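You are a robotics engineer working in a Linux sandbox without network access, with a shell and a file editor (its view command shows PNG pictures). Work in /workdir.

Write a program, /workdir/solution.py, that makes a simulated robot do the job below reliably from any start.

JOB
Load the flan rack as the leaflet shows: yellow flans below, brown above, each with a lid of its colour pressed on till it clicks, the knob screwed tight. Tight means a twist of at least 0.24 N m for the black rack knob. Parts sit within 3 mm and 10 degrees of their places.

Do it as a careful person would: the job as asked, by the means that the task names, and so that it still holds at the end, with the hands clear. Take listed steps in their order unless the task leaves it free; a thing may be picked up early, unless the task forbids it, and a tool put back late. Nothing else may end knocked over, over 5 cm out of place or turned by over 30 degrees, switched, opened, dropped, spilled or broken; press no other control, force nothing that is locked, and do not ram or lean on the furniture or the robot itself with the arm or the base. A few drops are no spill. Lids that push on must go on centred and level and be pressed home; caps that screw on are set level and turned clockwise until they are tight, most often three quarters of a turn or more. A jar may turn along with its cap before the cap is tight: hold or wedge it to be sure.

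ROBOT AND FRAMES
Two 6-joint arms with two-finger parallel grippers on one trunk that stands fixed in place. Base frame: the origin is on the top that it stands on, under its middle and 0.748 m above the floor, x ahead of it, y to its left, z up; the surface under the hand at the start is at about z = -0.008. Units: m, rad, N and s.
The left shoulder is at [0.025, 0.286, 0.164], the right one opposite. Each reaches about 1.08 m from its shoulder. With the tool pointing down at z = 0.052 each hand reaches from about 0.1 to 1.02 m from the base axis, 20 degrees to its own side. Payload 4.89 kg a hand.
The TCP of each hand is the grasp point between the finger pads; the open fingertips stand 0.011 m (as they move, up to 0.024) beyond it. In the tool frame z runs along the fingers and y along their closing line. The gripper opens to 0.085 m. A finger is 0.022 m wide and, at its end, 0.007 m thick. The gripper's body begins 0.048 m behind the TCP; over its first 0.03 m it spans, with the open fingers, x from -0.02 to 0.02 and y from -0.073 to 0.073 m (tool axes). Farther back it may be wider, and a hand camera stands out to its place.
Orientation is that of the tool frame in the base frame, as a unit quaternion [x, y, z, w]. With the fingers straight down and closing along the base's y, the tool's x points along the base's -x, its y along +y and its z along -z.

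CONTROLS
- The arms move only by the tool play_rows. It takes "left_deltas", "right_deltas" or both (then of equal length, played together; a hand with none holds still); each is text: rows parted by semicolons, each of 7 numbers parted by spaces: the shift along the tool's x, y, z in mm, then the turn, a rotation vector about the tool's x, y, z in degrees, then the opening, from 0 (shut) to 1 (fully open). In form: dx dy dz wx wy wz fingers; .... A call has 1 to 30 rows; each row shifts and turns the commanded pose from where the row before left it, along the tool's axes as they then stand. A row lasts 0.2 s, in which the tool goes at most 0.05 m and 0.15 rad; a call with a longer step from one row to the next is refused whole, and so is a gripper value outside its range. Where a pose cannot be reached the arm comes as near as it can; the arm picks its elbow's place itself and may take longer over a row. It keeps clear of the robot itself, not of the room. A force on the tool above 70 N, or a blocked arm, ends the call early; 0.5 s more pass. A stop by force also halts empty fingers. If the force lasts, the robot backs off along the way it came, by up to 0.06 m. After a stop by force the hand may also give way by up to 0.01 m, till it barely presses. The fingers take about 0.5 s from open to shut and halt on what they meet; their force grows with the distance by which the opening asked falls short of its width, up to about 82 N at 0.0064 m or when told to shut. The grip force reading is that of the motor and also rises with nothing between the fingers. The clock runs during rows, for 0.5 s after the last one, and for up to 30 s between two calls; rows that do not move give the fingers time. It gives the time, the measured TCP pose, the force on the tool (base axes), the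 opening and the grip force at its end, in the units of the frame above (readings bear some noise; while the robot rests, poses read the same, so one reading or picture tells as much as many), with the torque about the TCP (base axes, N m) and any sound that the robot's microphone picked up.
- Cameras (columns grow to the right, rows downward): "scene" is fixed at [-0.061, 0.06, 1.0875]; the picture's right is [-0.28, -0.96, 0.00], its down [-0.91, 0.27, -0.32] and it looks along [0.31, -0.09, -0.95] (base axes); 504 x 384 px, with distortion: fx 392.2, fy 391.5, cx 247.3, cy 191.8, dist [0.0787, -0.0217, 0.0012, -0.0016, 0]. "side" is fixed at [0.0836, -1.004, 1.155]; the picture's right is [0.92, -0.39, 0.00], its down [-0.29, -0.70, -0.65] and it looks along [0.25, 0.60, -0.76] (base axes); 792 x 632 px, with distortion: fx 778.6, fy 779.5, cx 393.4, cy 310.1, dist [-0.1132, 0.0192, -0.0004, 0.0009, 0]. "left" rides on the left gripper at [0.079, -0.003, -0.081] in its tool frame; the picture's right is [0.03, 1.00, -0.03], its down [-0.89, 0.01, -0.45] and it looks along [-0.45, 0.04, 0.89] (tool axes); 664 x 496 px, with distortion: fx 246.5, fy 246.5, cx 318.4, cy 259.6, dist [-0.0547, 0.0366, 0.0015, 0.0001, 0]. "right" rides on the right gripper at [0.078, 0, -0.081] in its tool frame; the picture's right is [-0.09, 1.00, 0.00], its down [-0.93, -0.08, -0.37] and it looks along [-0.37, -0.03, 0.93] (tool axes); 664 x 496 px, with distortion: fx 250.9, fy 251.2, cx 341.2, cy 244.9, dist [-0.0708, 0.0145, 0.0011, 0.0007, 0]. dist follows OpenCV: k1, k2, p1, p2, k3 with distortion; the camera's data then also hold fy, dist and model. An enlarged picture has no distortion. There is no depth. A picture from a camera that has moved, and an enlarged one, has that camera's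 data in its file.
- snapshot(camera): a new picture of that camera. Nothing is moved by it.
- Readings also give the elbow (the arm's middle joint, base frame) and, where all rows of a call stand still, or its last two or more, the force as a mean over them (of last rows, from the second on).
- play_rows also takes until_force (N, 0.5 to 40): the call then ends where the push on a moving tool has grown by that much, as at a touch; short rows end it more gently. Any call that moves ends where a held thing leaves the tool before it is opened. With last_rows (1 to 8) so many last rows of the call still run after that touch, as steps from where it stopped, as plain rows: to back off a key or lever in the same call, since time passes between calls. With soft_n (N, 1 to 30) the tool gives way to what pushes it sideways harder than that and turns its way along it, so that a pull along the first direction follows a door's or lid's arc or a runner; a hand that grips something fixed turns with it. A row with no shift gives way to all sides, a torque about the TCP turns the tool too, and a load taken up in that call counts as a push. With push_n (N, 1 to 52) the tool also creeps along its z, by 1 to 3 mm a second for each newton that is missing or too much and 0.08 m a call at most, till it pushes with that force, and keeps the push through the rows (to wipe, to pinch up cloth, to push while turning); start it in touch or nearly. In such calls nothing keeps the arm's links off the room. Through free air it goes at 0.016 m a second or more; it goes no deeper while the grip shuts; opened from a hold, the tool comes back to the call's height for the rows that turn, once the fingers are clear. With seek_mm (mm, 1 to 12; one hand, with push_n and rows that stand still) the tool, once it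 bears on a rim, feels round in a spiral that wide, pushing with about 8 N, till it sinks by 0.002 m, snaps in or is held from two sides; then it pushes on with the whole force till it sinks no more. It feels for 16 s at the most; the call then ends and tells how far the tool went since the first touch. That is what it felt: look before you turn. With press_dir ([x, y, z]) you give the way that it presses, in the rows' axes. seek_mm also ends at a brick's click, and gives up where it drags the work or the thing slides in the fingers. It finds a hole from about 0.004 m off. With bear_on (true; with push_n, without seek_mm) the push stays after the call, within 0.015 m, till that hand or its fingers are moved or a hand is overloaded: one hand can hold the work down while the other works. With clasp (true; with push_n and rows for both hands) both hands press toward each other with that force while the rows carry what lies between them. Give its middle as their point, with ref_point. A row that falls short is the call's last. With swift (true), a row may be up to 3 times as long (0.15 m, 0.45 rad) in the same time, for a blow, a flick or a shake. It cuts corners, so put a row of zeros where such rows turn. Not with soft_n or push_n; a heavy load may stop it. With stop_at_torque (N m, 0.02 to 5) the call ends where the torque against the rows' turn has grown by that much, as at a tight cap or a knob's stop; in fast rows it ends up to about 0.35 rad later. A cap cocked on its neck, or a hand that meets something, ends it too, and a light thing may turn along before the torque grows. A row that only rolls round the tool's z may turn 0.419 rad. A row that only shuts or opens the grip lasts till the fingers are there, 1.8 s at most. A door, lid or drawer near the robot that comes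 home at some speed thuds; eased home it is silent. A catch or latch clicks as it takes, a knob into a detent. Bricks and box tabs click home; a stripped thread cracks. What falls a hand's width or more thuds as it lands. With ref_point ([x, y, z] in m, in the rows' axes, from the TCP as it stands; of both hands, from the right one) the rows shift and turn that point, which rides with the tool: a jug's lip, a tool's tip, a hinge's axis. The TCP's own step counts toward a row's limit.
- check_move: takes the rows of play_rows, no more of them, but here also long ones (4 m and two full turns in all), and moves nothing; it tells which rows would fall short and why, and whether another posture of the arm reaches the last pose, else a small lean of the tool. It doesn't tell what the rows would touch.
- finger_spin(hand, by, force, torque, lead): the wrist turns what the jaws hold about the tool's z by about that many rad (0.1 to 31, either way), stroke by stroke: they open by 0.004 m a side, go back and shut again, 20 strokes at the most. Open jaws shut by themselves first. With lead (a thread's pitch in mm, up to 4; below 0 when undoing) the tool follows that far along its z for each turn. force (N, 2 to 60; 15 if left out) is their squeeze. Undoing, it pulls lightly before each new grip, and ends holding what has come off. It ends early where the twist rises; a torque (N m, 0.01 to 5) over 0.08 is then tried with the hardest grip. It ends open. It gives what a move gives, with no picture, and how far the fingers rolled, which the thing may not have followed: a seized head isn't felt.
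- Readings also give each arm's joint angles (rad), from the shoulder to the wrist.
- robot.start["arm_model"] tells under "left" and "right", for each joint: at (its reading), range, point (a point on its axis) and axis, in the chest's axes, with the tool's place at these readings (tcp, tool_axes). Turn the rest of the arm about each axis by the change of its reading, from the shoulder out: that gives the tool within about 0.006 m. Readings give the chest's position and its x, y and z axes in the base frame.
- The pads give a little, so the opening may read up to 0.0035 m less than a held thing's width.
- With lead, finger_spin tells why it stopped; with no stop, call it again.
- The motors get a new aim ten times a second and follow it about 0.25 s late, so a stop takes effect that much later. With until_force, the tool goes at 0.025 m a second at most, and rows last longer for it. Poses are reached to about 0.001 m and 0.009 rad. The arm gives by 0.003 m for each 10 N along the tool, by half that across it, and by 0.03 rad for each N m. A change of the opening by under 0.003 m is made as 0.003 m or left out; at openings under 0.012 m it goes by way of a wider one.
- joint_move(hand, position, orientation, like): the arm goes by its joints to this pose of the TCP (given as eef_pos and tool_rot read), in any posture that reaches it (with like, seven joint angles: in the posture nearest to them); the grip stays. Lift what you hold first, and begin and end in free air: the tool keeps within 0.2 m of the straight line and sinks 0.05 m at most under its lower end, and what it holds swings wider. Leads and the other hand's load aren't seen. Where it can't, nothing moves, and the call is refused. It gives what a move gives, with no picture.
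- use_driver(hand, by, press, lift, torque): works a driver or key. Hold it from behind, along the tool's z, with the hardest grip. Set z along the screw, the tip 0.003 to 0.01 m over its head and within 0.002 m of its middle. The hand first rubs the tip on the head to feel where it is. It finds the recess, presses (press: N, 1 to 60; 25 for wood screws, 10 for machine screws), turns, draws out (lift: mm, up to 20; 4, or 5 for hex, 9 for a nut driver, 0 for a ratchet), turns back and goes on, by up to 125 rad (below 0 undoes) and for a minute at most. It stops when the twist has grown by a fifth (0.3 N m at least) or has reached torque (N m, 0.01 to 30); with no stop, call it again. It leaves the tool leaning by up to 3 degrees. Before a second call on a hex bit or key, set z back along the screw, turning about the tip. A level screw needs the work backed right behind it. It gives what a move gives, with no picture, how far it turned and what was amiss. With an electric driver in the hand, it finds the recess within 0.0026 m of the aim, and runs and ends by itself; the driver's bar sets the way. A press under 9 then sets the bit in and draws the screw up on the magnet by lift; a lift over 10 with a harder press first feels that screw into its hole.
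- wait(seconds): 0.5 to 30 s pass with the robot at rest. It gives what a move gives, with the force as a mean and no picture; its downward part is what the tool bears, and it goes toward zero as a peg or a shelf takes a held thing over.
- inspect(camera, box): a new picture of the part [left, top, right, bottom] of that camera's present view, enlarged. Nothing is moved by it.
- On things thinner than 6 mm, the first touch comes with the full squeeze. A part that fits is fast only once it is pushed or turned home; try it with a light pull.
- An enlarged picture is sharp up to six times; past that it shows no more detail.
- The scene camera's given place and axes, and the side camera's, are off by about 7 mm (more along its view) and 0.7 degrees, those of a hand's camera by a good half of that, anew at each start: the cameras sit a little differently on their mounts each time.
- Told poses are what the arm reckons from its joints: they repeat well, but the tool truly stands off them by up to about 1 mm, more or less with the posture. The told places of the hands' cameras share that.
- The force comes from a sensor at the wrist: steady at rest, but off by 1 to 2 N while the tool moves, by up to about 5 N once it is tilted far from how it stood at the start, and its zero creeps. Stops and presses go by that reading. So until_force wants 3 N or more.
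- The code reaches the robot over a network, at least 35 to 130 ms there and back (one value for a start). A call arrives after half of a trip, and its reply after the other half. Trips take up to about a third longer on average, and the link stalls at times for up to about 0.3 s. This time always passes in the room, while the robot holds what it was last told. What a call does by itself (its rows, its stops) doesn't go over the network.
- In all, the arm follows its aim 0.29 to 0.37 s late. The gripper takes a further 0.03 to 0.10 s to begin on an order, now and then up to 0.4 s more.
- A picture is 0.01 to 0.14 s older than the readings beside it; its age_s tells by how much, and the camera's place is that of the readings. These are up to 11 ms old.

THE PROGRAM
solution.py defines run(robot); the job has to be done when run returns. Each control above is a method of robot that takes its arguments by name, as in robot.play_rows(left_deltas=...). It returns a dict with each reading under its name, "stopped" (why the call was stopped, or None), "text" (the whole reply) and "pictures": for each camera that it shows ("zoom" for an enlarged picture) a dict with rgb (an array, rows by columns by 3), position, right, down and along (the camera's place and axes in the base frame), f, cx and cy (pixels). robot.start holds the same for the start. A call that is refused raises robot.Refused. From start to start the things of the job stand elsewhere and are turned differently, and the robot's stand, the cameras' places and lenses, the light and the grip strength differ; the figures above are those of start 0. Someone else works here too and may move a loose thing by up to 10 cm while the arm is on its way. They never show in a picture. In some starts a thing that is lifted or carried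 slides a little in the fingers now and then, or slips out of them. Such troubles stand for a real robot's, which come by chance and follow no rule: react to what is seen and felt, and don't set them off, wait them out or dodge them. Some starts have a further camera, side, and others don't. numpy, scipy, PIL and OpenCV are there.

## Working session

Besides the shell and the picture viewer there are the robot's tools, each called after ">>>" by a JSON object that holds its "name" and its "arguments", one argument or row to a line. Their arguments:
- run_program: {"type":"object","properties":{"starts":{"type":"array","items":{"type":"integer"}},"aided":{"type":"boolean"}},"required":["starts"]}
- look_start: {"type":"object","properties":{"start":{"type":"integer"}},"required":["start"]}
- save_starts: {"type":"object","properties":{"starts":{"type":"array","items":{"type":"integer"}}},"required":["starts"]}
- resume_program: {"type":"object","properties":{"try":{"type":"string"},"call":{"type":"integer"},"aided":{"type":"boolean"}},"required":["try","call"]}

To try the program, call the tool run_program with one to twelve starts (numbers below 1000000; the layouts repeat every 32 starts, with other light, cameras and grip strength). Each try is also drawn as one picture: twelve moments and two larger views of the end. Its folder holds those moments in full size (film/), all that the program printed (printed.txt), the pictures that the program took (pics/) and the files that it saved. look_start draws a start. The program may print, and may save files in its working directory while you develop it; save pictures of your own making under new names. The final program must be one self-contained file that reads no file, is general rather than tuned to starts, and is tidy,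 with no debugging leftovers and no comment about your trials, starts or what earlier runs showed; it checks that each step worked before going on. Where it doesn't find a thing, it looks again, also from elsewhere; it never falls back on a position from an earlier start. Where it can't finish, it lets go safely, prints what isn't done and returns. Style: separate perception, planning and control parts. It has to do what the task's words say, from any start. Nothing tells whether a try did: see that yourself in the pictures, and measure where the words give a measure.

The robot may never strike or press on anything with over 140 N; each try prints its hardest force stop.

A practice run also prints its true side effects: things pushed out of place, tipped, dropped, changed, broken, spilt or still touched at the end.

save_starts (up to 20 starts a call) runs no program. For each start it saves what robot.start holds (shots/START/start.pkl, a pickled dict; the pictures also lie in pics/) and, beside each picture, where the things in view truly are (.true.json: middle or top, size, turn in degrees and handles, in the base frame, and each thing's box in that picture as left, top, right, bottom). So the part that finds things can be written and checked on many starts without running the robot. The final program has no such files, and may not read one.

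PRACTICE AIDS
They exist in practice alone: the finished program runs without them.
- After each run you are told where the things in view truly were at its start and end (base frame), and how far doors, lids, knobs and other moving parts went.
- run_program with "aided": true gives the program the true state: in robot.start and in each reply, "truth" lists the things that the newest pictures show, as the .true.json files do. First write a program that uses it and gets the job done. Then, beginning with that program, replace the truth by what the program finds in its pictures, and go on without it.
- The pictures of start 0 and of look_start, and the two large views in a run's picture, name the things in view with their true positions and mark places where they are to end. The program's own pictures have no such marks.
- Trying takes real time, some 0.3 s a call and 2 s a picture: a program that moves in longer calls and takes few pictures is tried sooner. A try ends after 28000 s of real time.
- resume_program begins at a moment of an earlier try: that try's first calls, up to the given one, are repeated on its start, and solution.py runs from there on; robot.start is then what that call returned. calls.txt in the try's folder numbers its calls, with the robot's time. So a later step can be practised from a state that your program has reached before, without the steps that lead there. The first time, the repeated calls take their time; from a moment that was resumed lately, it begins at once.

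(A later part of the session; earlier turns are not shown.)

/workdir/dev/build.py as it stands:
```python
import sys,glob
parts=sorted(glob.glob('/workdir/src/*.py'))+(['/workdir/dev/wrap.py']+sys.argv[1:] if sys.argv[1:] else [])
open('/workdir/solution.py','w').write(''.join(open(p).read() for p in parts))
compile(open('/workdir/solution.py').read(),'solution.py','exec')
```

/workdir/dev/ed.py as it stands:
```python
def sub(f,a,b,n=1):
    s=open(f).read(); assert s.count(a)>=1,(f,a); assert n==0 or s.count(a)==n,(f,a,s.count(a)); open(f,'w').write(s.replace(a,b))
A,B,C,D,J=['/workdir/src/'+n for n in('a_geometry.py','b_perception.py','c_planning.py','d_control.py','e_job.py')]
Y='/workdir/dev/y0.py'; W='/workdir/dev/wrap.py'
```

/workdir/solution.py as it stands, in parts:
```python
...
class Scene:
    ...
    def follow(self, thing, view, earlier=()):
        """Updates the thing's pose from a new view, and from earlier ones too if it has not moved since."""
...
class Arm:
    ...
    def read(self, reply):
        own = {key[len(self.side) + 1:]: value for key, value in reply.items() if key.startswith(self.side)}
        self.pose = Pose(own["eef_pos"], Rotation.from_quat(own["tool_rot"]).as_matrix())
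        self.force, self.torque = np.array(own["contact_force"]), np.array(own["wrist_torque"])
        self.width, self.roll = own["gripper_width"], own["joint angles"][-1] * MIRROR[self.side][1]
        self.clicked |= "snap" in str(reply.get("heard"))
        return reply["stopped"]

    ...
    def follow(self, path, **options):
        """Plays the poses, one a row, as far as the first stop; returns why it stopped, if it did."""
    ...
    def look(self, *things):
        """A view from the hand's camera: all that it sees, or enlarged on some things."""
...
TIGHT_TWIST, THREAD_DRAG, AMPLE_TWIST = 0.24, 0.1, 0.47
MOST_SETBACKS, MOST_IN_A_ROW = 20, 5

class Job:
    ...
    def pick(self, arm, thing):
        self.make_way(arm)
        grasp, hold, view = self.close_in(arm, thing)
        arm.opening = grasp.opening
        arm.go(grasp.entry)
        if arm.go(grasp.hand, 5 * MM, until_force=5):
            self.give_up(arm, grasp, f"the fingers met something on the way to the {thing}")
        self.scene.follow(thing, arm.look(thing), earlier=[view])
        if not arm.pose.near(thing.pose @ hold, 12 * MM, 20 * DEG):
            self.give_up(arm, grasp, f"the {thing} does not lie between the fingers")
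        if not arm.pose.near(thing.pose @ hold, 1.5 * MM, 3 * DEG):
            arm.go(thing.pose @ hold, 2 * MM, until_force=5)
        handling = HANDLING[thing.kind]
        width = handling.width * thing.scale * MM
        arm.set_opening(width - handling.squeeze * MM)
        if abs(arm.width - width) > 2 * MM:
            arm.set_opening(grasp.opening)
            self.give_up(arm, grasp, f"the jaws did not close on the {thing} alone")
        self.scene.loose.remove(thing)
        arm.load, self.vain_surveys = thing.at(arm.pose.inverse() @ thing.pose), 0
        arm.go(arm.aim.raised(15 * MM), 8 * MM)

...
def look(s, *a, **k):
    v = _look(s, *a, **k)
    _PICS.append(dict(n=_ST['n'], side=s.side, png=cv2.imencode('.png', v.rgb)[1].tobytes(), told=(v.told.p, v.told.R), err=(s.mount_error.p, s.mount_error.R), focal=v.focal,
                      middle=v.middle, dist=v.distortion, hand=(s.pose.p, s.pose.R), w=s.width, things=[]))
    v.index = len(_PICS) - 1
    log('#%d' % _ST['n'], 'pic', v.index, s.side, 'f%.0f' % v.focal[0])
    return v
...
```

View /workdir/dev/m.png

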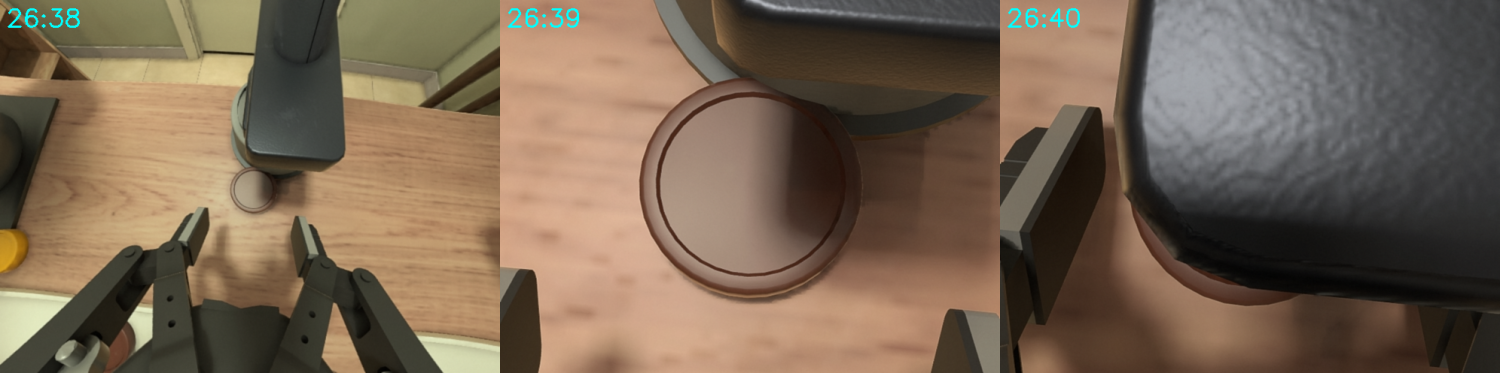

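```bash
cd /workdir; cat src/c_planning.py
```

```text
# ======================================================================================
# Planning: reach, clearance, grasps and routes
# ======================================================================================

SHOULDER = np.array([0.06, -0.42, 0.164])
UPPER_ARM, FOREARM, WRIST_OFFSET, WRIST_LINK, HAND_LENGTH = 0.425, 0.392, 0.1335, 0.1, 0.242
MIRROR = {"right": np.array([1, 1, 1]), "left": np.array([1, -1, 1])}


def posture(side, pose):
    """Joint angles and the places of shoulder, elbow and wrist joints for a pose; None out of reach."""
    mirror = MIRROR[side]
    x_axis, z_axis = pose.R[:, 0] * mirror, pose.R[:, 2] * mirror
    wrist = pose.p * mirror - HAND_LENGTH * z_axis - SHOULDER
    if np.hypot(*wrist[:2]) < WRIST_OFFSET + 0.02:
        return None
    swing = np.arctan2(wrist[1], wrist[0]) - np.arcsin(WRIST_OFFSET / np.hypot(*wrist[:2]))
    ahead, inward = heading(swing), heading(swing + np.pi / 2)
    pitch = np.arctan2(-z_axis @ ahead, -z_axis[2])
    link = np.cos(pitch) * ahead - np.sin(pitch) * UP
    end = wrist - WRIST_LINK * link - WRIST_OFFSET * inward
    cosine = (end @ end - UPPER_ARM ** 2 - FOREARM ** 2) / (2 * UPPER_ARM * FOREARM)
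    if abs(cosine) > 1:
        return None
    bend = np.arccos(cosine)
    lift = np.arctan2(end @ ahead, end[2]) - np.arctan2(FOREARM * np.sin(bend), UPPER_ARM + FOREARM * cosine)
    roll = np.arctan2(np.cross(x_axis, link) @ z_axis, -x_axis @ link)
    angles = np.array([swing, lift, bend, lift + bend - pitch, np.pi / 2 - np.arcsin(z_axis @ inward), roll])
    elbow = UPPER_ARM * (np.sin(lift) * ahead + np.cos(lift) * UP)
    return angles, (np.array([elbow, end, end + WRIST_OFFSET * inward, wrist]) + SHOULDER) * mirror


JOINT_LIMITS = np.array([[-2.0, -1.6, 0.35, -1.05, 0.5, -2.9], [2.0, 1.9, 2.73, 4.65, 2.64, 2.9]])
PARKING, TURNING_PLACE = np.array([0.37, -0.38, 0.28]), np.array([0.35, -0.13, 0.0])
OPEN_HAND = corners(hand_boxes(FULL_OPENING)).reshape(-1, 3)


def parking_pose(side):
    return Pose(PARKING * MIRROR[side], hand_rotation(0))


def segment_distances(points, start, end):
    share = np.clip((points - start) @ (end - start) / np.sum((end - start) ** 2), 0, 1)
    return np.linalg.norm(points - start - share[:, None] * (end - start), axis=1)


def in_reach(side, pose, leeway=0.0):
    """Whether the arm gets there with its hand clear of its own upper arm and base; leeway is in rad."""
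    found = posture(side, pose)
    if found is None or max(*JOINT_LIMITS[0] - found[0], *found[0] - JOINT_LIMITS[1]) > leeway:
        return False
    hand, elbow = pose.outward(OPEN_HAND) * MIRROR[side], found[1][0] * MIRROR[side]
    offset = 0.138 * heading(found[0][0] + np.pi / 2)
    return (segment_distances(hand, SHOULDER + offset, elbow + offset).min() > 0.097 - 0.1 * leeway
            and segment_distances(hand, SHOULDER * [1, 1, 0], SHOULDER).min() > 0.105 - 0.1 * leeway)


def robot_points(side):
    """Points on the camera stand, the plates under the arms and the other arm when it is parked."""
    rings = [circle(55 if z < 100 else 40, z, spacing=15) for z in range(0, 700, 25)]
    rings += [circle(70, z, at=(100, 290, 0), spacing=15) for z in range(90, 700, 25)]
    rings += [circle(75, z, at=PARKING * MIRROR["left"] / MM, spacing=15) for z in range(-20, 320, 25)]
    plates = [line(a * mirror, b * mirror, spacing=4) for mirror in MIRROR.values() for inset in (0, 5, 10, 20)
              for a, b in product([(160 - inset, -320 - inset, 3)], [(-40, -320 - inset, 3), (160 - inset, -520, 3)])]
    return np.vstack(rings + plates)[:, :3] * MM * MIRROR[side]


class Room:
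    """The space in which one arm moves."""

    PADDING = np.array([1.5, 2.5, 4, 1.5, 2.5, 4, 6, 6, 6, 6, 6]) * MM
    JOINT_RADIUS = 0.07
    MARGIN, AMPLE = 12 * MM, 20 * MM

    def __init__(self, scene, side, *ignored):
        self.side, self.table, self.walls = side, scene.table, scene.walls
        self.points = np.vstack([robot_points(side), scene.fixtures, *(t.surface() for t in scene.besides(*ignored))])
        self.tall = self.points[self.points[:, 2] > 0.07]

    def from_walls(self, points):
        return -max((wall.inward(points)[..., 0].max() for wall in self.walls), default=-1)

    def clearance(self, hand, boxes, leeway=0.0):
        """How much room the hand has beyond the padding of its boxes; minus infinity where the arm cannot be."""
        if not in_reach(self.side, hand, leeway):
            return -np.inf
        joints, outline = posture(self.side, hand)[1][1:], hand.outward(corners(boxes))
        if ((outline[..., 2].min(1) - self.PADDING).min() < self.table - 1 * MM or self.from_walls(outline) < 0
                or joints[:, 2].min() < self.table + 0.11 or self.from_walls(joints) < self.JOINT_RADIUS
                or np.linalg.norm(self.tall - joints[:, None], axis=2).min() < self.JOINT_RADIUS):
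            return -np.inf
        local = hand.inward(self.points)
        local = local[np.all((local > boxes[:, 0].min(0) - 0.03) & (local < boxes[:, 1].max(0) + 0.03), 1), None]
        outside = np.maximum(boxes[:, 0] - local, local - boxes[:, 1])
        distances = np.linalg.norm(np.maximum(outside, 0), axis=2) + np.minimum(outside.max(2), 0)
        return (distances - self.PADDING).min(initial=self.AMPLE)

    def space_round(self, thing):
        near = np.linalg.norm(self.points - thing.pose.p, axis=1) < 0.15
        return thing.distances(self.points[near]).min(initial=0.05)

    def swing(self, start, goal, stride):
        """Poses on an arc round the arm's base, turning the way that keeps the wrist in its range."""
        base = SHOULDER * MIRROR[self.side]
        first, last = (np.array([bearing(p), np.hypot(*p[:2]), p[2]]) for p in (start.p - base, goal.p - base))
        change = posture(self.side, goal)[0] - posture(self.side, start)[0]
        twist = (change[0] - change[5]) * MIRROR[self.side][1]
        twist += wrap(Pose(R=goal.R @ start.R.T).yaw - twist)
        untwisted = Pose(R=turn(-UP * twist) @ goal.R)
        length = np.linalg.norm((last - first) * [max(first[1], last[1]), 1, 1])
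        count = int(max(length / stride, (abs(twist) + start.gap(untwisted)[1]) / 0.14)) + 1
        shares = np.arange(1, count + 1) / count
        return [Pose(base + heading(angle) * radius + UP * z, turn(UP * twist * share) @ start.toward(untwisted, share).R)
                for share, (angle, radius, z) in zip(shares, first + np.outer(shares, last - first))]

    def route(self, start, goal, opening, load=None):
        """A clear way to the goal, by way of the parking place if there is no direct one, or None."""
        for stops in ([start, goal], [start, parking_pose(self.side), goal]):
            legs = [self.crossing(a, b, opening, load) for a, b in zip(stops, stops[1:])]
            if all(legs):
                return sum(legs, [])
        return None

    def crossing(self, start, goal, opening, load):
        """The lowest clear way out of the start, across, and in to the goal, or None."""
        boxes, stride = hand_boxes(opening), (30 if load else 45) * MM

        def leeway(hand):
            return 0.2 * hand.near(start, 0.15, 0.5) * (not in_reach(self.side, start))

        def room_at(hand):
            round_load = self.space_round(load.at(hand @ load.pose)) - 3 * MM if load else np.inf
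            return min(self.clearance(hand, boxes, leeway(hand)), round_load)

        def way_out(pose, height):
            rise = max(height - pose.p[2], 0)
            above, behind = pose.raised(rise), pose.drawn_back(-rise / pose.R[2, 2])
            if all(in_reach(self.side, hand, leeway(hand)) for hand in between(pose, above)):
                return above
            return behind if all(room_at(hand) > 0 for hand in between(pose, behind, 15 * MM)) else None

        def straightened(pose):
            return pose.turned(unit(np.cross(UP, pose.R[:, 2])) * (np.pi - pose.lean), pose.p)

        def drawn_in(pose):
            return pose.shifted([min(0.42 - pose.p[0], 0), 0, 0])

        def at_turning_place(pose):
            base, place = SHOULDER * MIRROR[self.side], TURNING_PLACE * MIRROR[self.side] + UP * pose.p[2]
            return Pose(place, turn(UP * (bearing(place - base) - bearing(pose.p - base))) @ pose.R)

        heights = np.arange(min(start.p[2], goal.p[2], 0.3), 0.36, 0.02)
        detours = [(), (drawn_in,), (at_turning_place,), (drawn_in, at_turning_place), (straightened, drawn_in)]
        for tight, detour, height in [*product([False], detours, heights), *product([True], detours, heights[::-2])]:
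            ends = first, last = way_out(start, height), way_out(goal, height)
            if not (first and last):
                continue
            rooms = np.array([room_at(end) for end in ends])
            if rooms.min() < (-4 * MM if tight else self.MARGIN):
                continue

            def is_clear(hand):
                away = np.array([max(hand.gap(end)[0] - 25 * MM, 0) for end in ends])
                return room_at(hand) > min(self.MARGIN, *(rooms + away / 5)) - 0.5 * MM

            stops = [first, *(stop(first) for stop in detour), *(stop(last) for stop in detour[::-1]), last]
            legs = [(a, b) for a, b in zip(stops, stops[1:]) if not a.near(b, 0.1 * MM, 0.1 * DEG)]
            if all(map(is_clear, stops)) and all(is_clear(hand) for leg in legs for hand in self.swing(*leg, 15 * MM)):
                across = [hand for a, b in legs for hand in (a, *self.swing(a, b, stride))]
                return [*between(start, first, stride), *across, last, *between(last, goal, stride), goal]
        return None


@dataclass
class Handling:
    """How a kind of part is held and set in; lengths in mm, choices with the best first."""
    width: float        # between the jaws
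    squeeze: float      # how far under that width they are told to shut
    heights: tuple      # of the pads' lowest point over the part's underside
    gaps: tuple         # beside it while the jaws are open
    touch: float        # force in N that tells it has met something
    tolerance: float    # how far over its seat it may come to bear at the first try


HANDLING = {"tier": Handling(23.1, 5.5, (24,), (10,), 10, 4.5),
            "flan": Handling(50.0, 3.0, (29, 34), (7, 3.5), 4, 3),
            "lid": Handling(55.0, 4.0, (2.5, 5, 7), (6, 3), 4, 3),
            "guard": Handling(24.0, 3.4, (5.5,), (9,), 6, 4.5),
            "knob": Handling(33.5, 4.5, (13,), (8,), 4, 4.5)}
TILTS = np.array([0, 15, 28, 40, 48]) * DEG
YAWS = np.arange(0, 360, 10) * DEG
LOOKING_DISTANCE = 65 * MM
# The hand's tilts against an overturned part: to stand it up, and (with their costs) to lay it on its side or move it.
RAISING_TILT = 54 * DEG
TURNING_TILTS = {-120: 6, -126: 8, 90: 12, -90: 12, 70: 13, -70: 13, 110: 13, -110: 13, 144: 16, 180: 17}
# Leans in degrees and heights in mm at which it is let go on the way. A lid does not stand on its edge: it tips over.
QUARTER_TURNS = {"flan": [(85, 0)], "knob": [(90, 0)], "lid": [(60, 20), (60, 32), (60, 45)]}


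def upright_hold(thing, yaw, tilt, height):
    """The hand round a part from its top, the pads reaching down to a height in mm."""
    rotation, width = hand_rotation(yaw, tilt), HANDLING[thing.kind].width * thing.scale * MM
    pad = UP * height * MM + heading(yaw) * PAD_HALF_WIDTH * (1 - tilt / (45 * DEG))
    return thing.pose @ Pose(pad - rotation @ [-PAD_HALF_WIDTH, 0, tip_reach(width)], rotation)


def turning_hold(thing, yaw, tilt):
    """The hand round the widest place of an overturned part, the pads clear of what that lies on."""
    rotation, width = thing.pose.R @ hand_rotation(yaw, tilt), HANDLING[thing.kind].width * thing.scale * MM
    pad = thing.pose.outward(UP * (thing.height - 6 * MM))
    pad[2] = max(pad[2], thing.bottom + 2.5 * MM + PAD_HALF_WIDTH * np.abs(rotation[2, ::2]).sum()
                 + width / 2 * np.sin(thing.pose.lean) * (thing.pose.lean > 135 * DEG))
    return Pose(pad, rotation).drawn_back(tip_reach(width) - PAD_HALF_WIDTH)


def holds(thing):
    """Yields ways to hold a part: the hand's pose, a cost, and a key shared by holds that set it down alike."""
    period, heights = thing.shape.period, HANDLING[thing.kind].heights
    for yaw in YAWS:
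        if thing.overturned:
            yield from ((upright_hold(thing, yaw, tilt, heights[0]), 0, None) for tilt in (*TILTS[-2:], RAISING_TILT))
            yield from ((turning_hold(thing, yaw, tilt * DEG), cost, None) for tilt, cost in TURNING_TILTS.items())
        else:
            for tilt, (rank, height) in product(TILTS, enumerate(heights)):
                key = (tilt, height, round(wrap(yaw + DEG, period) / DEG) if period else 0)
                yield upright_hold(thing, yaw, tilt, height), 6 * tilt + 2 * rank ** 2, key


def seats(scene, thing):
    """The poses in which the part may go onto the rack next, turned every way that its shape allows."""
    yaws = np.arange(0, 359 * DEG, thing.shape.period) if thing.shape.period else YAWS
    return [Pose.upright(seat.p, yaw + seat.yaw * bool(thing.shape.period))
            for seat, yaw in product(scene.open_seats(thing.kind), yaws)]


@dataclass
class Approach:
    """Where the hand is to be, where it lines up for that, and where it looks from first."""
    hand: Pose
    entry: Pose
    lookout: Pose
    opening: float
    clearance: float
    cost: float


class Planner:
    """Chooses grasps and ways to set parts down; it shuns hand poses that have failed."""

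    def __init__(self, scene):
        self.scene, self.failed = scene, []

    def effort(self, side, hand, now):
        found = posture(side, hand)
        if found is None:
            return np.inf
        return (2 * max(abs(found[0][5]) - 2, 0) + 0.6 * np.sqrt(now.gap(hand)[1])
                + 8 * sum(hand.near(pose, 20 * MM, 25 * DEG) for pose in self.failed))

    def placing(self, room, load, poses, now):
        """The best approach to set the load down in one of the poses, or None."""
        handling, best = HANDLING[load.kind], None
        for gap in handling.gaps:
            opening = (handling.width * load.scale + 2 * gap) * MM
            boxes = hand_boxes(opening)
            for seat in poses:
                hand = seat @ load.pose.inverse()
                on_post = self.scene.from_post(seat.p) < 0.02
                entry = hand.raised(self.scene.post.top[2] + 7 * MM - seat.p[2] if on_post else 13 * MM)
                lookout = entry.drawn_back(LOOKING_DISTANCE)
                effort = self.effort(room.side, hand, now) + min(20 * now.gap(lookout)[0], 1)
                clearance = np.inf
                for pose in [hand, *between(hand, entry, 20 * MM), *between(entry, lookout, 25 * MM)]:
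                    clearance = min(clearance, room.clearance(pose, boxes))
                    cost = effort + 0.6 * max(8 - clearance / MM, 0)
                    if clearance < 0 or best and cost >= best.cost:
                        break
                else:
                    best = Approach(hand, entry, lookout, opening, clearance, cost)
            if best:
                break
        return best

    def grasping(self, side, thing, now):
        """The best approach to take the thing, preferably so that it can go straight onto the rack, or None."""
        handling, room = HANDLING[thing.kind], Room(self.scene, side, thing)
        width = handling.width * thing.scale * MM
        choices = []
        for hand, cost, hold in holds(thing):
            slant, camera_low = abs(hand.R[2, 1]) * thing.overturned, max(-hand.R[2, 0] - 0.6, 0)
            if slant < 0.35:
                cost += self.effort(side, hand, now) + 10 * slant + 25 * camera_low
                choices += [(cost + 1.5 * k, hand, width + 2 * gap * MM, hold) for k, gap in enumerate(handling.gaps)]
        best, onward = None, {None: 0}
        for cost, hand, opening, hold in sorted(choices, key=lambda choice: choice[0]):
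            if best and cost >= best.cost:
                break
            swept, lookout = hand_boxes(opening, width), hand.drawn_back(LOOKING_DISTANCE)
            swept[:, 0, 2] -= LOOKING_DISTANCE
            clearance = room.clearance(hand, swept)
            cost += max(4 - clearance / MM, 0) + 20 * (clearance < 0)
            if cost < (best.cost if best else np.inf) and room.clearance(lookout, hand_boxes(opening)) > 0:
                if hold not in onward:
                    load = thing.at(hand.inverse() @ thing.pose)
                    place = self.placing(room, load, seats(self.scene, thing), hand)
                    onward[hold] = place.cost if place else 15
                if best is None or cost + onward[hold] < best.cost:
                    best = Approach(hand, lookout, lookout, opening, clearance, cost + onward[hold])
        return best

    def free_spots(self, room, thing):
        """Points on the bare table or a tray's floor, in easy reach and well apart, the roomiest first."""
        middle = np.array([0.36, -0.2, 0]) * MIRROR[room.side]
        points = [self.scene.ground(point) for point in ground_grid(middle, (0.2, 0.26), 0.02).reshape(-1, 3)
                  if np.linalg.norm((point * MIRROR[room.side] - SHOULDER)[:2]) > 0.29
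                  and room.from_walls(point) > 0.17 + thing.radius]
        spots = []
        for point in sorted(points, key=lambda p: np.linalg.norm(p - middle) / 30 - room.space_round(thing.at(Pose(p)))):
            if all(np.linalg.norm(point - spot) > 0.05 for spot in spots):
                spots.append(point)
        return spots

    def setting_aside(self, side, load, now):
        """The best approach to set the load down in a free spot, as nearly upright as its hold allows, or None."""
        room, stances = Room(self.scene, side), [(0, 0)]
        if load.kind in QUARTER_TURNS:
            stances += [(lean * way, lift) for (lean, lift), way in product(QUARTER_TURNS[load.kind], (1, -1))] + [(180, 0)]
        spots, boxes = self.free_spots(room, load), hand_boxes(70 * MM)
        level_jaws = Pose.upright((0, 0, 0), np.pi / 2 - bearing(load.pose.R[1]))

        def can_be_raised(thing, lean):
            hand = upright_hold(thing, np.pi * (lean > 0), RAISING_TILT, HANDLING[thing.kind].heights[0])
            hands = [hand, *between(hand, hand.drawn_back(LOOKING_DISTANCE), 25 * MM)]
            return all(room.clearance(hand, boxes, -0.05) > 4 * MM for hand in hands)

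        for (lean, lift), first in product(stances, range(0, len(spots), 4)):
            things = [load.resting(spot, yaw, lean * DEG) for spot, yaw in product(spots[first:first + 4], YAWS)]
            poses = [thing.pose.raised(lift * MM) @ level_jaws for thing in things
                     if room.space_round(thing) > (20 if lift else 5) * MM
                     and (lift or lean in (0, 180) or can_be_raised(thing, lean))]
            if place := self.placing(room, load, poses, now):
                return place
        return None

    def pressing(self, side, lid, now):
        """The pose in which the shut fingertips touch the middle of the lid."""
        room, boxes = Room(self.scene, side, lid), hand_boxes(0)
        hands = [Pose(lid.top + UP * (tip_reach(0) - 1.5 * MM), hand_rotation(yaw)) for yaw in YAWS]
        return min(hands, key=lambda hand: self.effort(side, hand, now) - room.clearance(hand.raised(8 * MM), boxes) / MM)

    def holding(self, side, now):
        """The best approach to hold the foot down with the shut fingers, aslant between two cups, or None."""
        foot, options = self.scene.foot, []
        room, boxes = Room(self.scene, side, foot), hand_boxes(0)
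        for gap, swerve, tilt in product(foot.pose.yaw + THIRDS + 60 * DEG, (0, -8, 8), (48, 44)):
            rotation = hand_rotation(gap + swerve * DEG, tilt * DEG)
            spot = foot.pose.p + (heading(gap) * 56 + UP * FOOT_TOP) * foot.scale * MM
            hand = Pose(spot - rotation @ [-PAD_HALF_WIDTH, 0, tip_reach(0)], rotation)
            entry = hand.raised(7 * MM)
            lookout = entry.drawn_back(LOOKING_DISTANCE)
            clearance = min(room.clearance(pose, boxes) for pose in [hand, entry, *between(entry, lookout, 25 * MM)])
            from_own_side = -(heading(gap) * MIRROR[side])[1]
            cost = self.effort(side, hand, now) - 6 * from_own_side - clearance / MM + 0.2 * (abs(swerve) - tilt)
            if clearance > 0 and from_own_side > -0.3:
                options.append(Approach(hand, entry, lookout, 0.0, clearance, cost))
        return min(options, key=lambda option: option.cost, default=None)

    def viewpoints(self, side, mount):
        """Hand poses from which its camera looks at the rack from all round."""
        room, boxes, poses = Room(self.scene, side), hand_boxes(FULL_OPENING), []
        for yaw in np.arange(-60, 211, 54) * DEG * MIRROR[side][1]:
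            rotation = hand_rotation(yaw, -20 * DEG)
            eye = self.scene.foot.pose.p + UP * 0.085 - 0.26 * unit(rotation @ mount.R @ [0, -0.25, 1])
            poses.append(Pose(eye - rotation @ mount.p, rotation))
        return [pose for pose in poses if room.clearance(pose, boxes) > 15 * MM]
```

```bash
cd /workdir; cat src/d_control.py; cat dev/y0.py
```

```text
# ======================================================================================
# Control: one arm with its gripper and camera
# ======================================================================================

MOST_ROWS = 30


class Arm:
    """The load is the thing in the hand, with its pose in the tool frame."""

    def __init__(self, robot, side):
        self.robot, self.side, self.load, self.clicked = robot, side, None, False
        self.read(robot.start)
        self.aim, self.opening = self.pose, FULL_OPENING
        self.viewfinder = View(robot.start["pictures"][side])
        self.mount, self.mount_error = self.pose.inverse() @ self.viewfinder.told, Pose()

    def read(self, reply):
        own = {key[len(self.side) + 1:]: value for key, value in reply.items() if key.startswith(self.side)}
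        self.pose = Pose(own["eef_pos"], Rotation.from_quat(own["tool_rot"]).as_matrix())
        self.force, self.torque = np.array(own["contact_force"]), np.array(own["wrist_torque"])
        self.width, self.roll = own["gripper_width"], own["joint angles"][-1] * MIRROR[self.side][1]
        self.clicked |= "snap" in str(reply.get("heard"))
        return reply["stopped"]

    def rows(self, path):
        steps = [a.inverse() @ b for a, b in zip([self.aim, *path], path)]
        rows = [[*step.p / MM, *turn_vector(step.R) / DEG, self.opening / FULL_OPENING] for step in steps]
        return {f"{self.side}_deltas": "; ".join(" ".join(f"{value:.4f}" for value in row) for row in rows)}

    def can_follow(self, path):
        every = len(path) // MOST_ROWS + 1
        return "fall short" not in self.robot.check_move(**self.rows(path[::-every][::-1]))["text"]

    def follow(self, path, **options):
        """Plays the poses, one a row, as far as the first stop; returns why it stopped, if it did."""
        for first in range(0, max(len(path) - 1, 1), MOST_ROWS - 1):
            part = path[first:first + MOST_ROWS]
            stopped = self.read(self.robot.play_rows(**self.rows(part), **options))
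            self.track(part[-1], stopped)
            if self.load and self.width < self.opening + 1 * MM:
                lost, self.load = self.load, None
                raise Setback(f"the {lost} slipped out of the fingers")
            if stopped:
                return stopped
        return None

    def track(self, aim, stopped):
        """Keeps the reckoning of the commanded pose in step with the readings."""
        if not stopped and np.linalg.norm(self.force) > 6:
            self.aim = aim
        else:
            self.aim = aim.toward(self.pose, 0.3 if aim.near(self.pose, 1.5 * MM, 0.8 * DEG) and not stopped else 1.0)

    def go(self, goal, stride=25 * MM, **options):
        stride = max(stride, self.aim.gap(goal)[0] / (MOST_ROWS - 2))
        return self.follow([*between(self.aim, goal, stride), goal], **options)

    def set_opening(self, opening):
        self.opening = np.clip(opening, 0, FULL_OPENING)
        self.follow([self.aim])

    def release(self, opening):
        """Lets go; returns the load as it then stands in the room."""
        thing, self.load = self.load.at(self.pose @ self.load.pose), None
        self.set_opening(opening)
        return thing

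    def spin(self, **options):
        stopped = self.read(self.robot.finger_spin(hand=self.side, **options))
        self.aim, self.opening = self.pose, min(self.width, FULL_OPENING)
        return stopped

    def look(self, *things):
        """A view from the hand's camera: all that it sees, or enlarged on some things."""
        if things:
            finder = self.viewfinder
            finder.camera = self.pose @ self.mount @ self.mount_error
            pixels = finder.project(np.vstack([thing.surface() for thing in things])).clip(0, finder.size)
            low, high = pixels.min(0), pixels.max(0)
            half = min(((high - low + 40) / finder.size).max(), 1) * finder.size / 2
            middle = np.clip((low + high) / 2, half, finder.size - half)
            box = np.rint([*middle - half, *middle + half]).astype(int).tolist()
            picture = self.robot.inspect(camera=self.side, box=box)["pictures"]["zoom"]
        else:
            picture = self.robot.snapshot(camera=self.side)["pictures"][self.side]
        return View(picture, self.mount_error, self.pose, self.width)

# dev: logging round the real job
_print = print
def print(*a): log('PRINT', *a); _print('#%d' % _ST['n'], *a)
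def _attach(views, things):
    for v in views:
        if hasattr(v, 'index'): _PICS[v.index]['things'] += [pack(t) for t in things]
_locate = locate
def locate(thing, levels, views, others):
    f = _locate(thing, levels, views, others); _attach(views[-1:], [f])
    log('    locate', thing, ps(f.pose), 'moved', (f.pose.p - thing.pose.p) / MM, 'dyaw %.1f' % (wrap(f.pose.yaw - thing.pose.yaw) / DEG), 'score %.2f' % f.score, 'sc %.3f' % f.scale); return f
_locate_held = locate_held
def locate_held(thing, view, others):
    f = _locate_held(thing, view, others); _attach([view], [f])
    log('    held', thing, 'moved', (f.top - thing.top) @ view.hand.R / MM, 'turn', turn_vector(f.pose.R @ thing.pose.R.T) @ view.hand.R / DEG, 'score %.2f' % f.score); return f
def ts(t): return '%s c(%.1f %.1f %.1f) az%.0f l%.0f b%.1f s%.2f' % (t, *t.centre / MM, bearing(t.pose.R[:, 2]) / DEG, t.pose.lean / DEG, t.bottom / MM, t.score)
_locate_overturned = locate_overturned
def locate_overturned(thing, views, others):
    f = _locate_overturned(thing, views, others)
    if f.score > .5 or thing.pose.lean < 2.3: _attach(views[-1:], [f])
    log('    overturned', ts(f), 'moved', (f.centre - thing.centre) / MM); return f
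def _after(cls, name, note):
    old = getattr(cls, name)
    def new(s, *a, **k):
        r = old(s, *a, **k); note(s, r, *a, **k); return r
    setattr(cls, name, new)
def _before(cls, name, note):
    old = getattr(cls, name)
    def new(s, *a, **k):
        note(s, *a, **k); return old(s, *a, **k)
    setattr(cls, name, new)
def _stock(s, r, views):
    log('  STOCK table %.1f scale %.3f trays %d wall %s' % (s.table / MM, s.scale, len(s.trays), ps(s.walls[0])))
    for t in s.besides(): log('     ', 'R' if t in s.rack else ' ', t, ps(t.pose), '%.2f' % t.score)
    _attach(views, s.besides())
_after(Scene, 'find_parts', _stock)
_after(View, 'remounted', lambda s, r, e: setattr(r, 'index', s.index))
_after(Scene, 'measure_rack', lambda s, r, v: (log('  POST', ps(s.foot.pose), '%.3f %.2f' % (s.scale, s.foot.score)), _attach(v, s.rack)))
_fit = fit
def fit(things, views, *a, **k):
    r = _fit(things, views, *a, **k); _ST['score'] = r[0].score; return r
_after(Scene, 'follow_rack', lambda s, r, v, o=(): (log('    rack', ps(s.foot.pose), '%.2f' % _ST['score']), _attach(v, s.rack)))
_before(Job, 'pick', lambda s, arm, t: log('== PICK', t, arm.side, ps(t.pose), 'cpu %.0f' % time.process_time()))
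_after(Planner, 'grasping', lambda s, g, side, t, now: log('    grasp', t, side, *([hs(g.hand), 'op %.0f cl %.1f cost %.1f' % (g.opening / MM, g.clearance / MM, g.cost)] if g else [None])))
_after(Job, 'line_up', lambda s, g, arm: log('    place', hs(g.hand), 'op %.0f cl %.1f' % (g.opening / MM, g.clearance / MM), 'seat', ps(g.hand @ arm.load.pose), 'held', arm.load.pose.p / MM))
_after(Job, 'lower', lambda s, h, arm, place: log('    lowered to %.1f' % (h / MM)))
_after(Scene, 'follow_knob', lambda s, r, k, v: log('    knob over guard %.1f' % ((k.pose.p[2] - s.on_rack('guard')[0].top[2]) / MM)))
_before(Scene, 'follow_flan', lambda s, f, v, o: _ST.update(was=f.pose.p))
_after(Scene, 'follow_flan', lambda s, r, f, v, o: log('    flan moved', (f.pose.p - _ST['was']) / MM, '%.2f' % _ST['score']))
_after(Scene, 'find_rack', lambda s, r, v: log('  RACK', ps(s.foot.pose), '%.2f' % _ST['score']))
_after(Planner, 'holding', lambda s, g, side, now: log('    hold', side, *([hs(g.hand), 'cl %.1f cost %.1f' % (g.clearance / MM, g.cost)] if g else [None])))
_after(Job, 'turn_knob', lambda s, r, arm, angle, step, **k: k or log('    twist %.2f' % arm.torque[2]))
_after(Job, 'twist_knob', lambda s, r, *a: log('    twist =%.2f' % r))
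_after(Scene, 'find_overturned', lambda s, r, v, k: [log('  OVERTURNED', ts(t)) for t in s.loose if t.overturned])
_after(Planner, 'setting_aside', lambda s, g, side, load, now: log('    aside', *([hs(g.hand), ts(load.at(g.hand @ load.pose)), 'cl %.1f' % (g.clearance / MM)] if g else [None]), 'cpu %.0f' % time.process_time()))
run = spied(run)
```

```bash
cd /workdir; sed -n 1,40p src/a_geometry.py
```

```text
"""Loads the flan rack: two tiers of lidded flans, the spoked guard and the knob."""

from dataclasses import dataclass, replace
from functools import cached_property
from itertools import islice, permutations, product

import cv2
import numpy as np
from numpy.lib.stride_tricks import sliding_window_view
from scipy.ndimage import gaussian_filter1d
from scipy.optimize import least_squares
from scipy.spatial.transform import Rotation

MM = 1e-3
DEG = np.pi / 180
UP = np.array([0.0, 0.0, 1.0])
THIRDS = np.array([0, 120, 240]) * DEG


class Setback(Exception):
    """A step did not work out."""


# ======================================================================================
# Geometry: poses, and the shapes of the hand and of the things
# ======================================================================================

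def turn(vector):
    return Rotation.from_rotvec(vector).as_matrix()


def turn_vector(matrix):
    return Rotation.from_matrix(matrix).as_rotvec()


def heading(angle):
    return np.stack([np.cos(angle), np.sin(angle), np.zeros_like(angle)], -1)


def bearing(vector):
```

```bash
cd /workdir/dev; python - <<'E'
from ed import *
sub(A, "from dataclasses import", "from contextlib import suppress\nfrom dataclasses import")
sub(J, """        self.scene.follow(thing, arm.look(thing), earlier=[view])
""", """        with suppress(Setback):  # If it cannot be seen from so close, the jaws will tell whether it is there.
            self.scene.follow(thing, arm.look(thing), earlier=[view])
""")
sub(J, "MOST_SETBACKS, MOST_IN_A_ROW = 20, 5", "MOST_SETBACKS, MOST_IN_A_ROW = 24, 7")
E
cd ..; python dev/build.py dev/y0.py; python -c "import ast;ast.parse(open('solution.py').read())"; wc -l solution.py
```

```text
1965 solution.py
```

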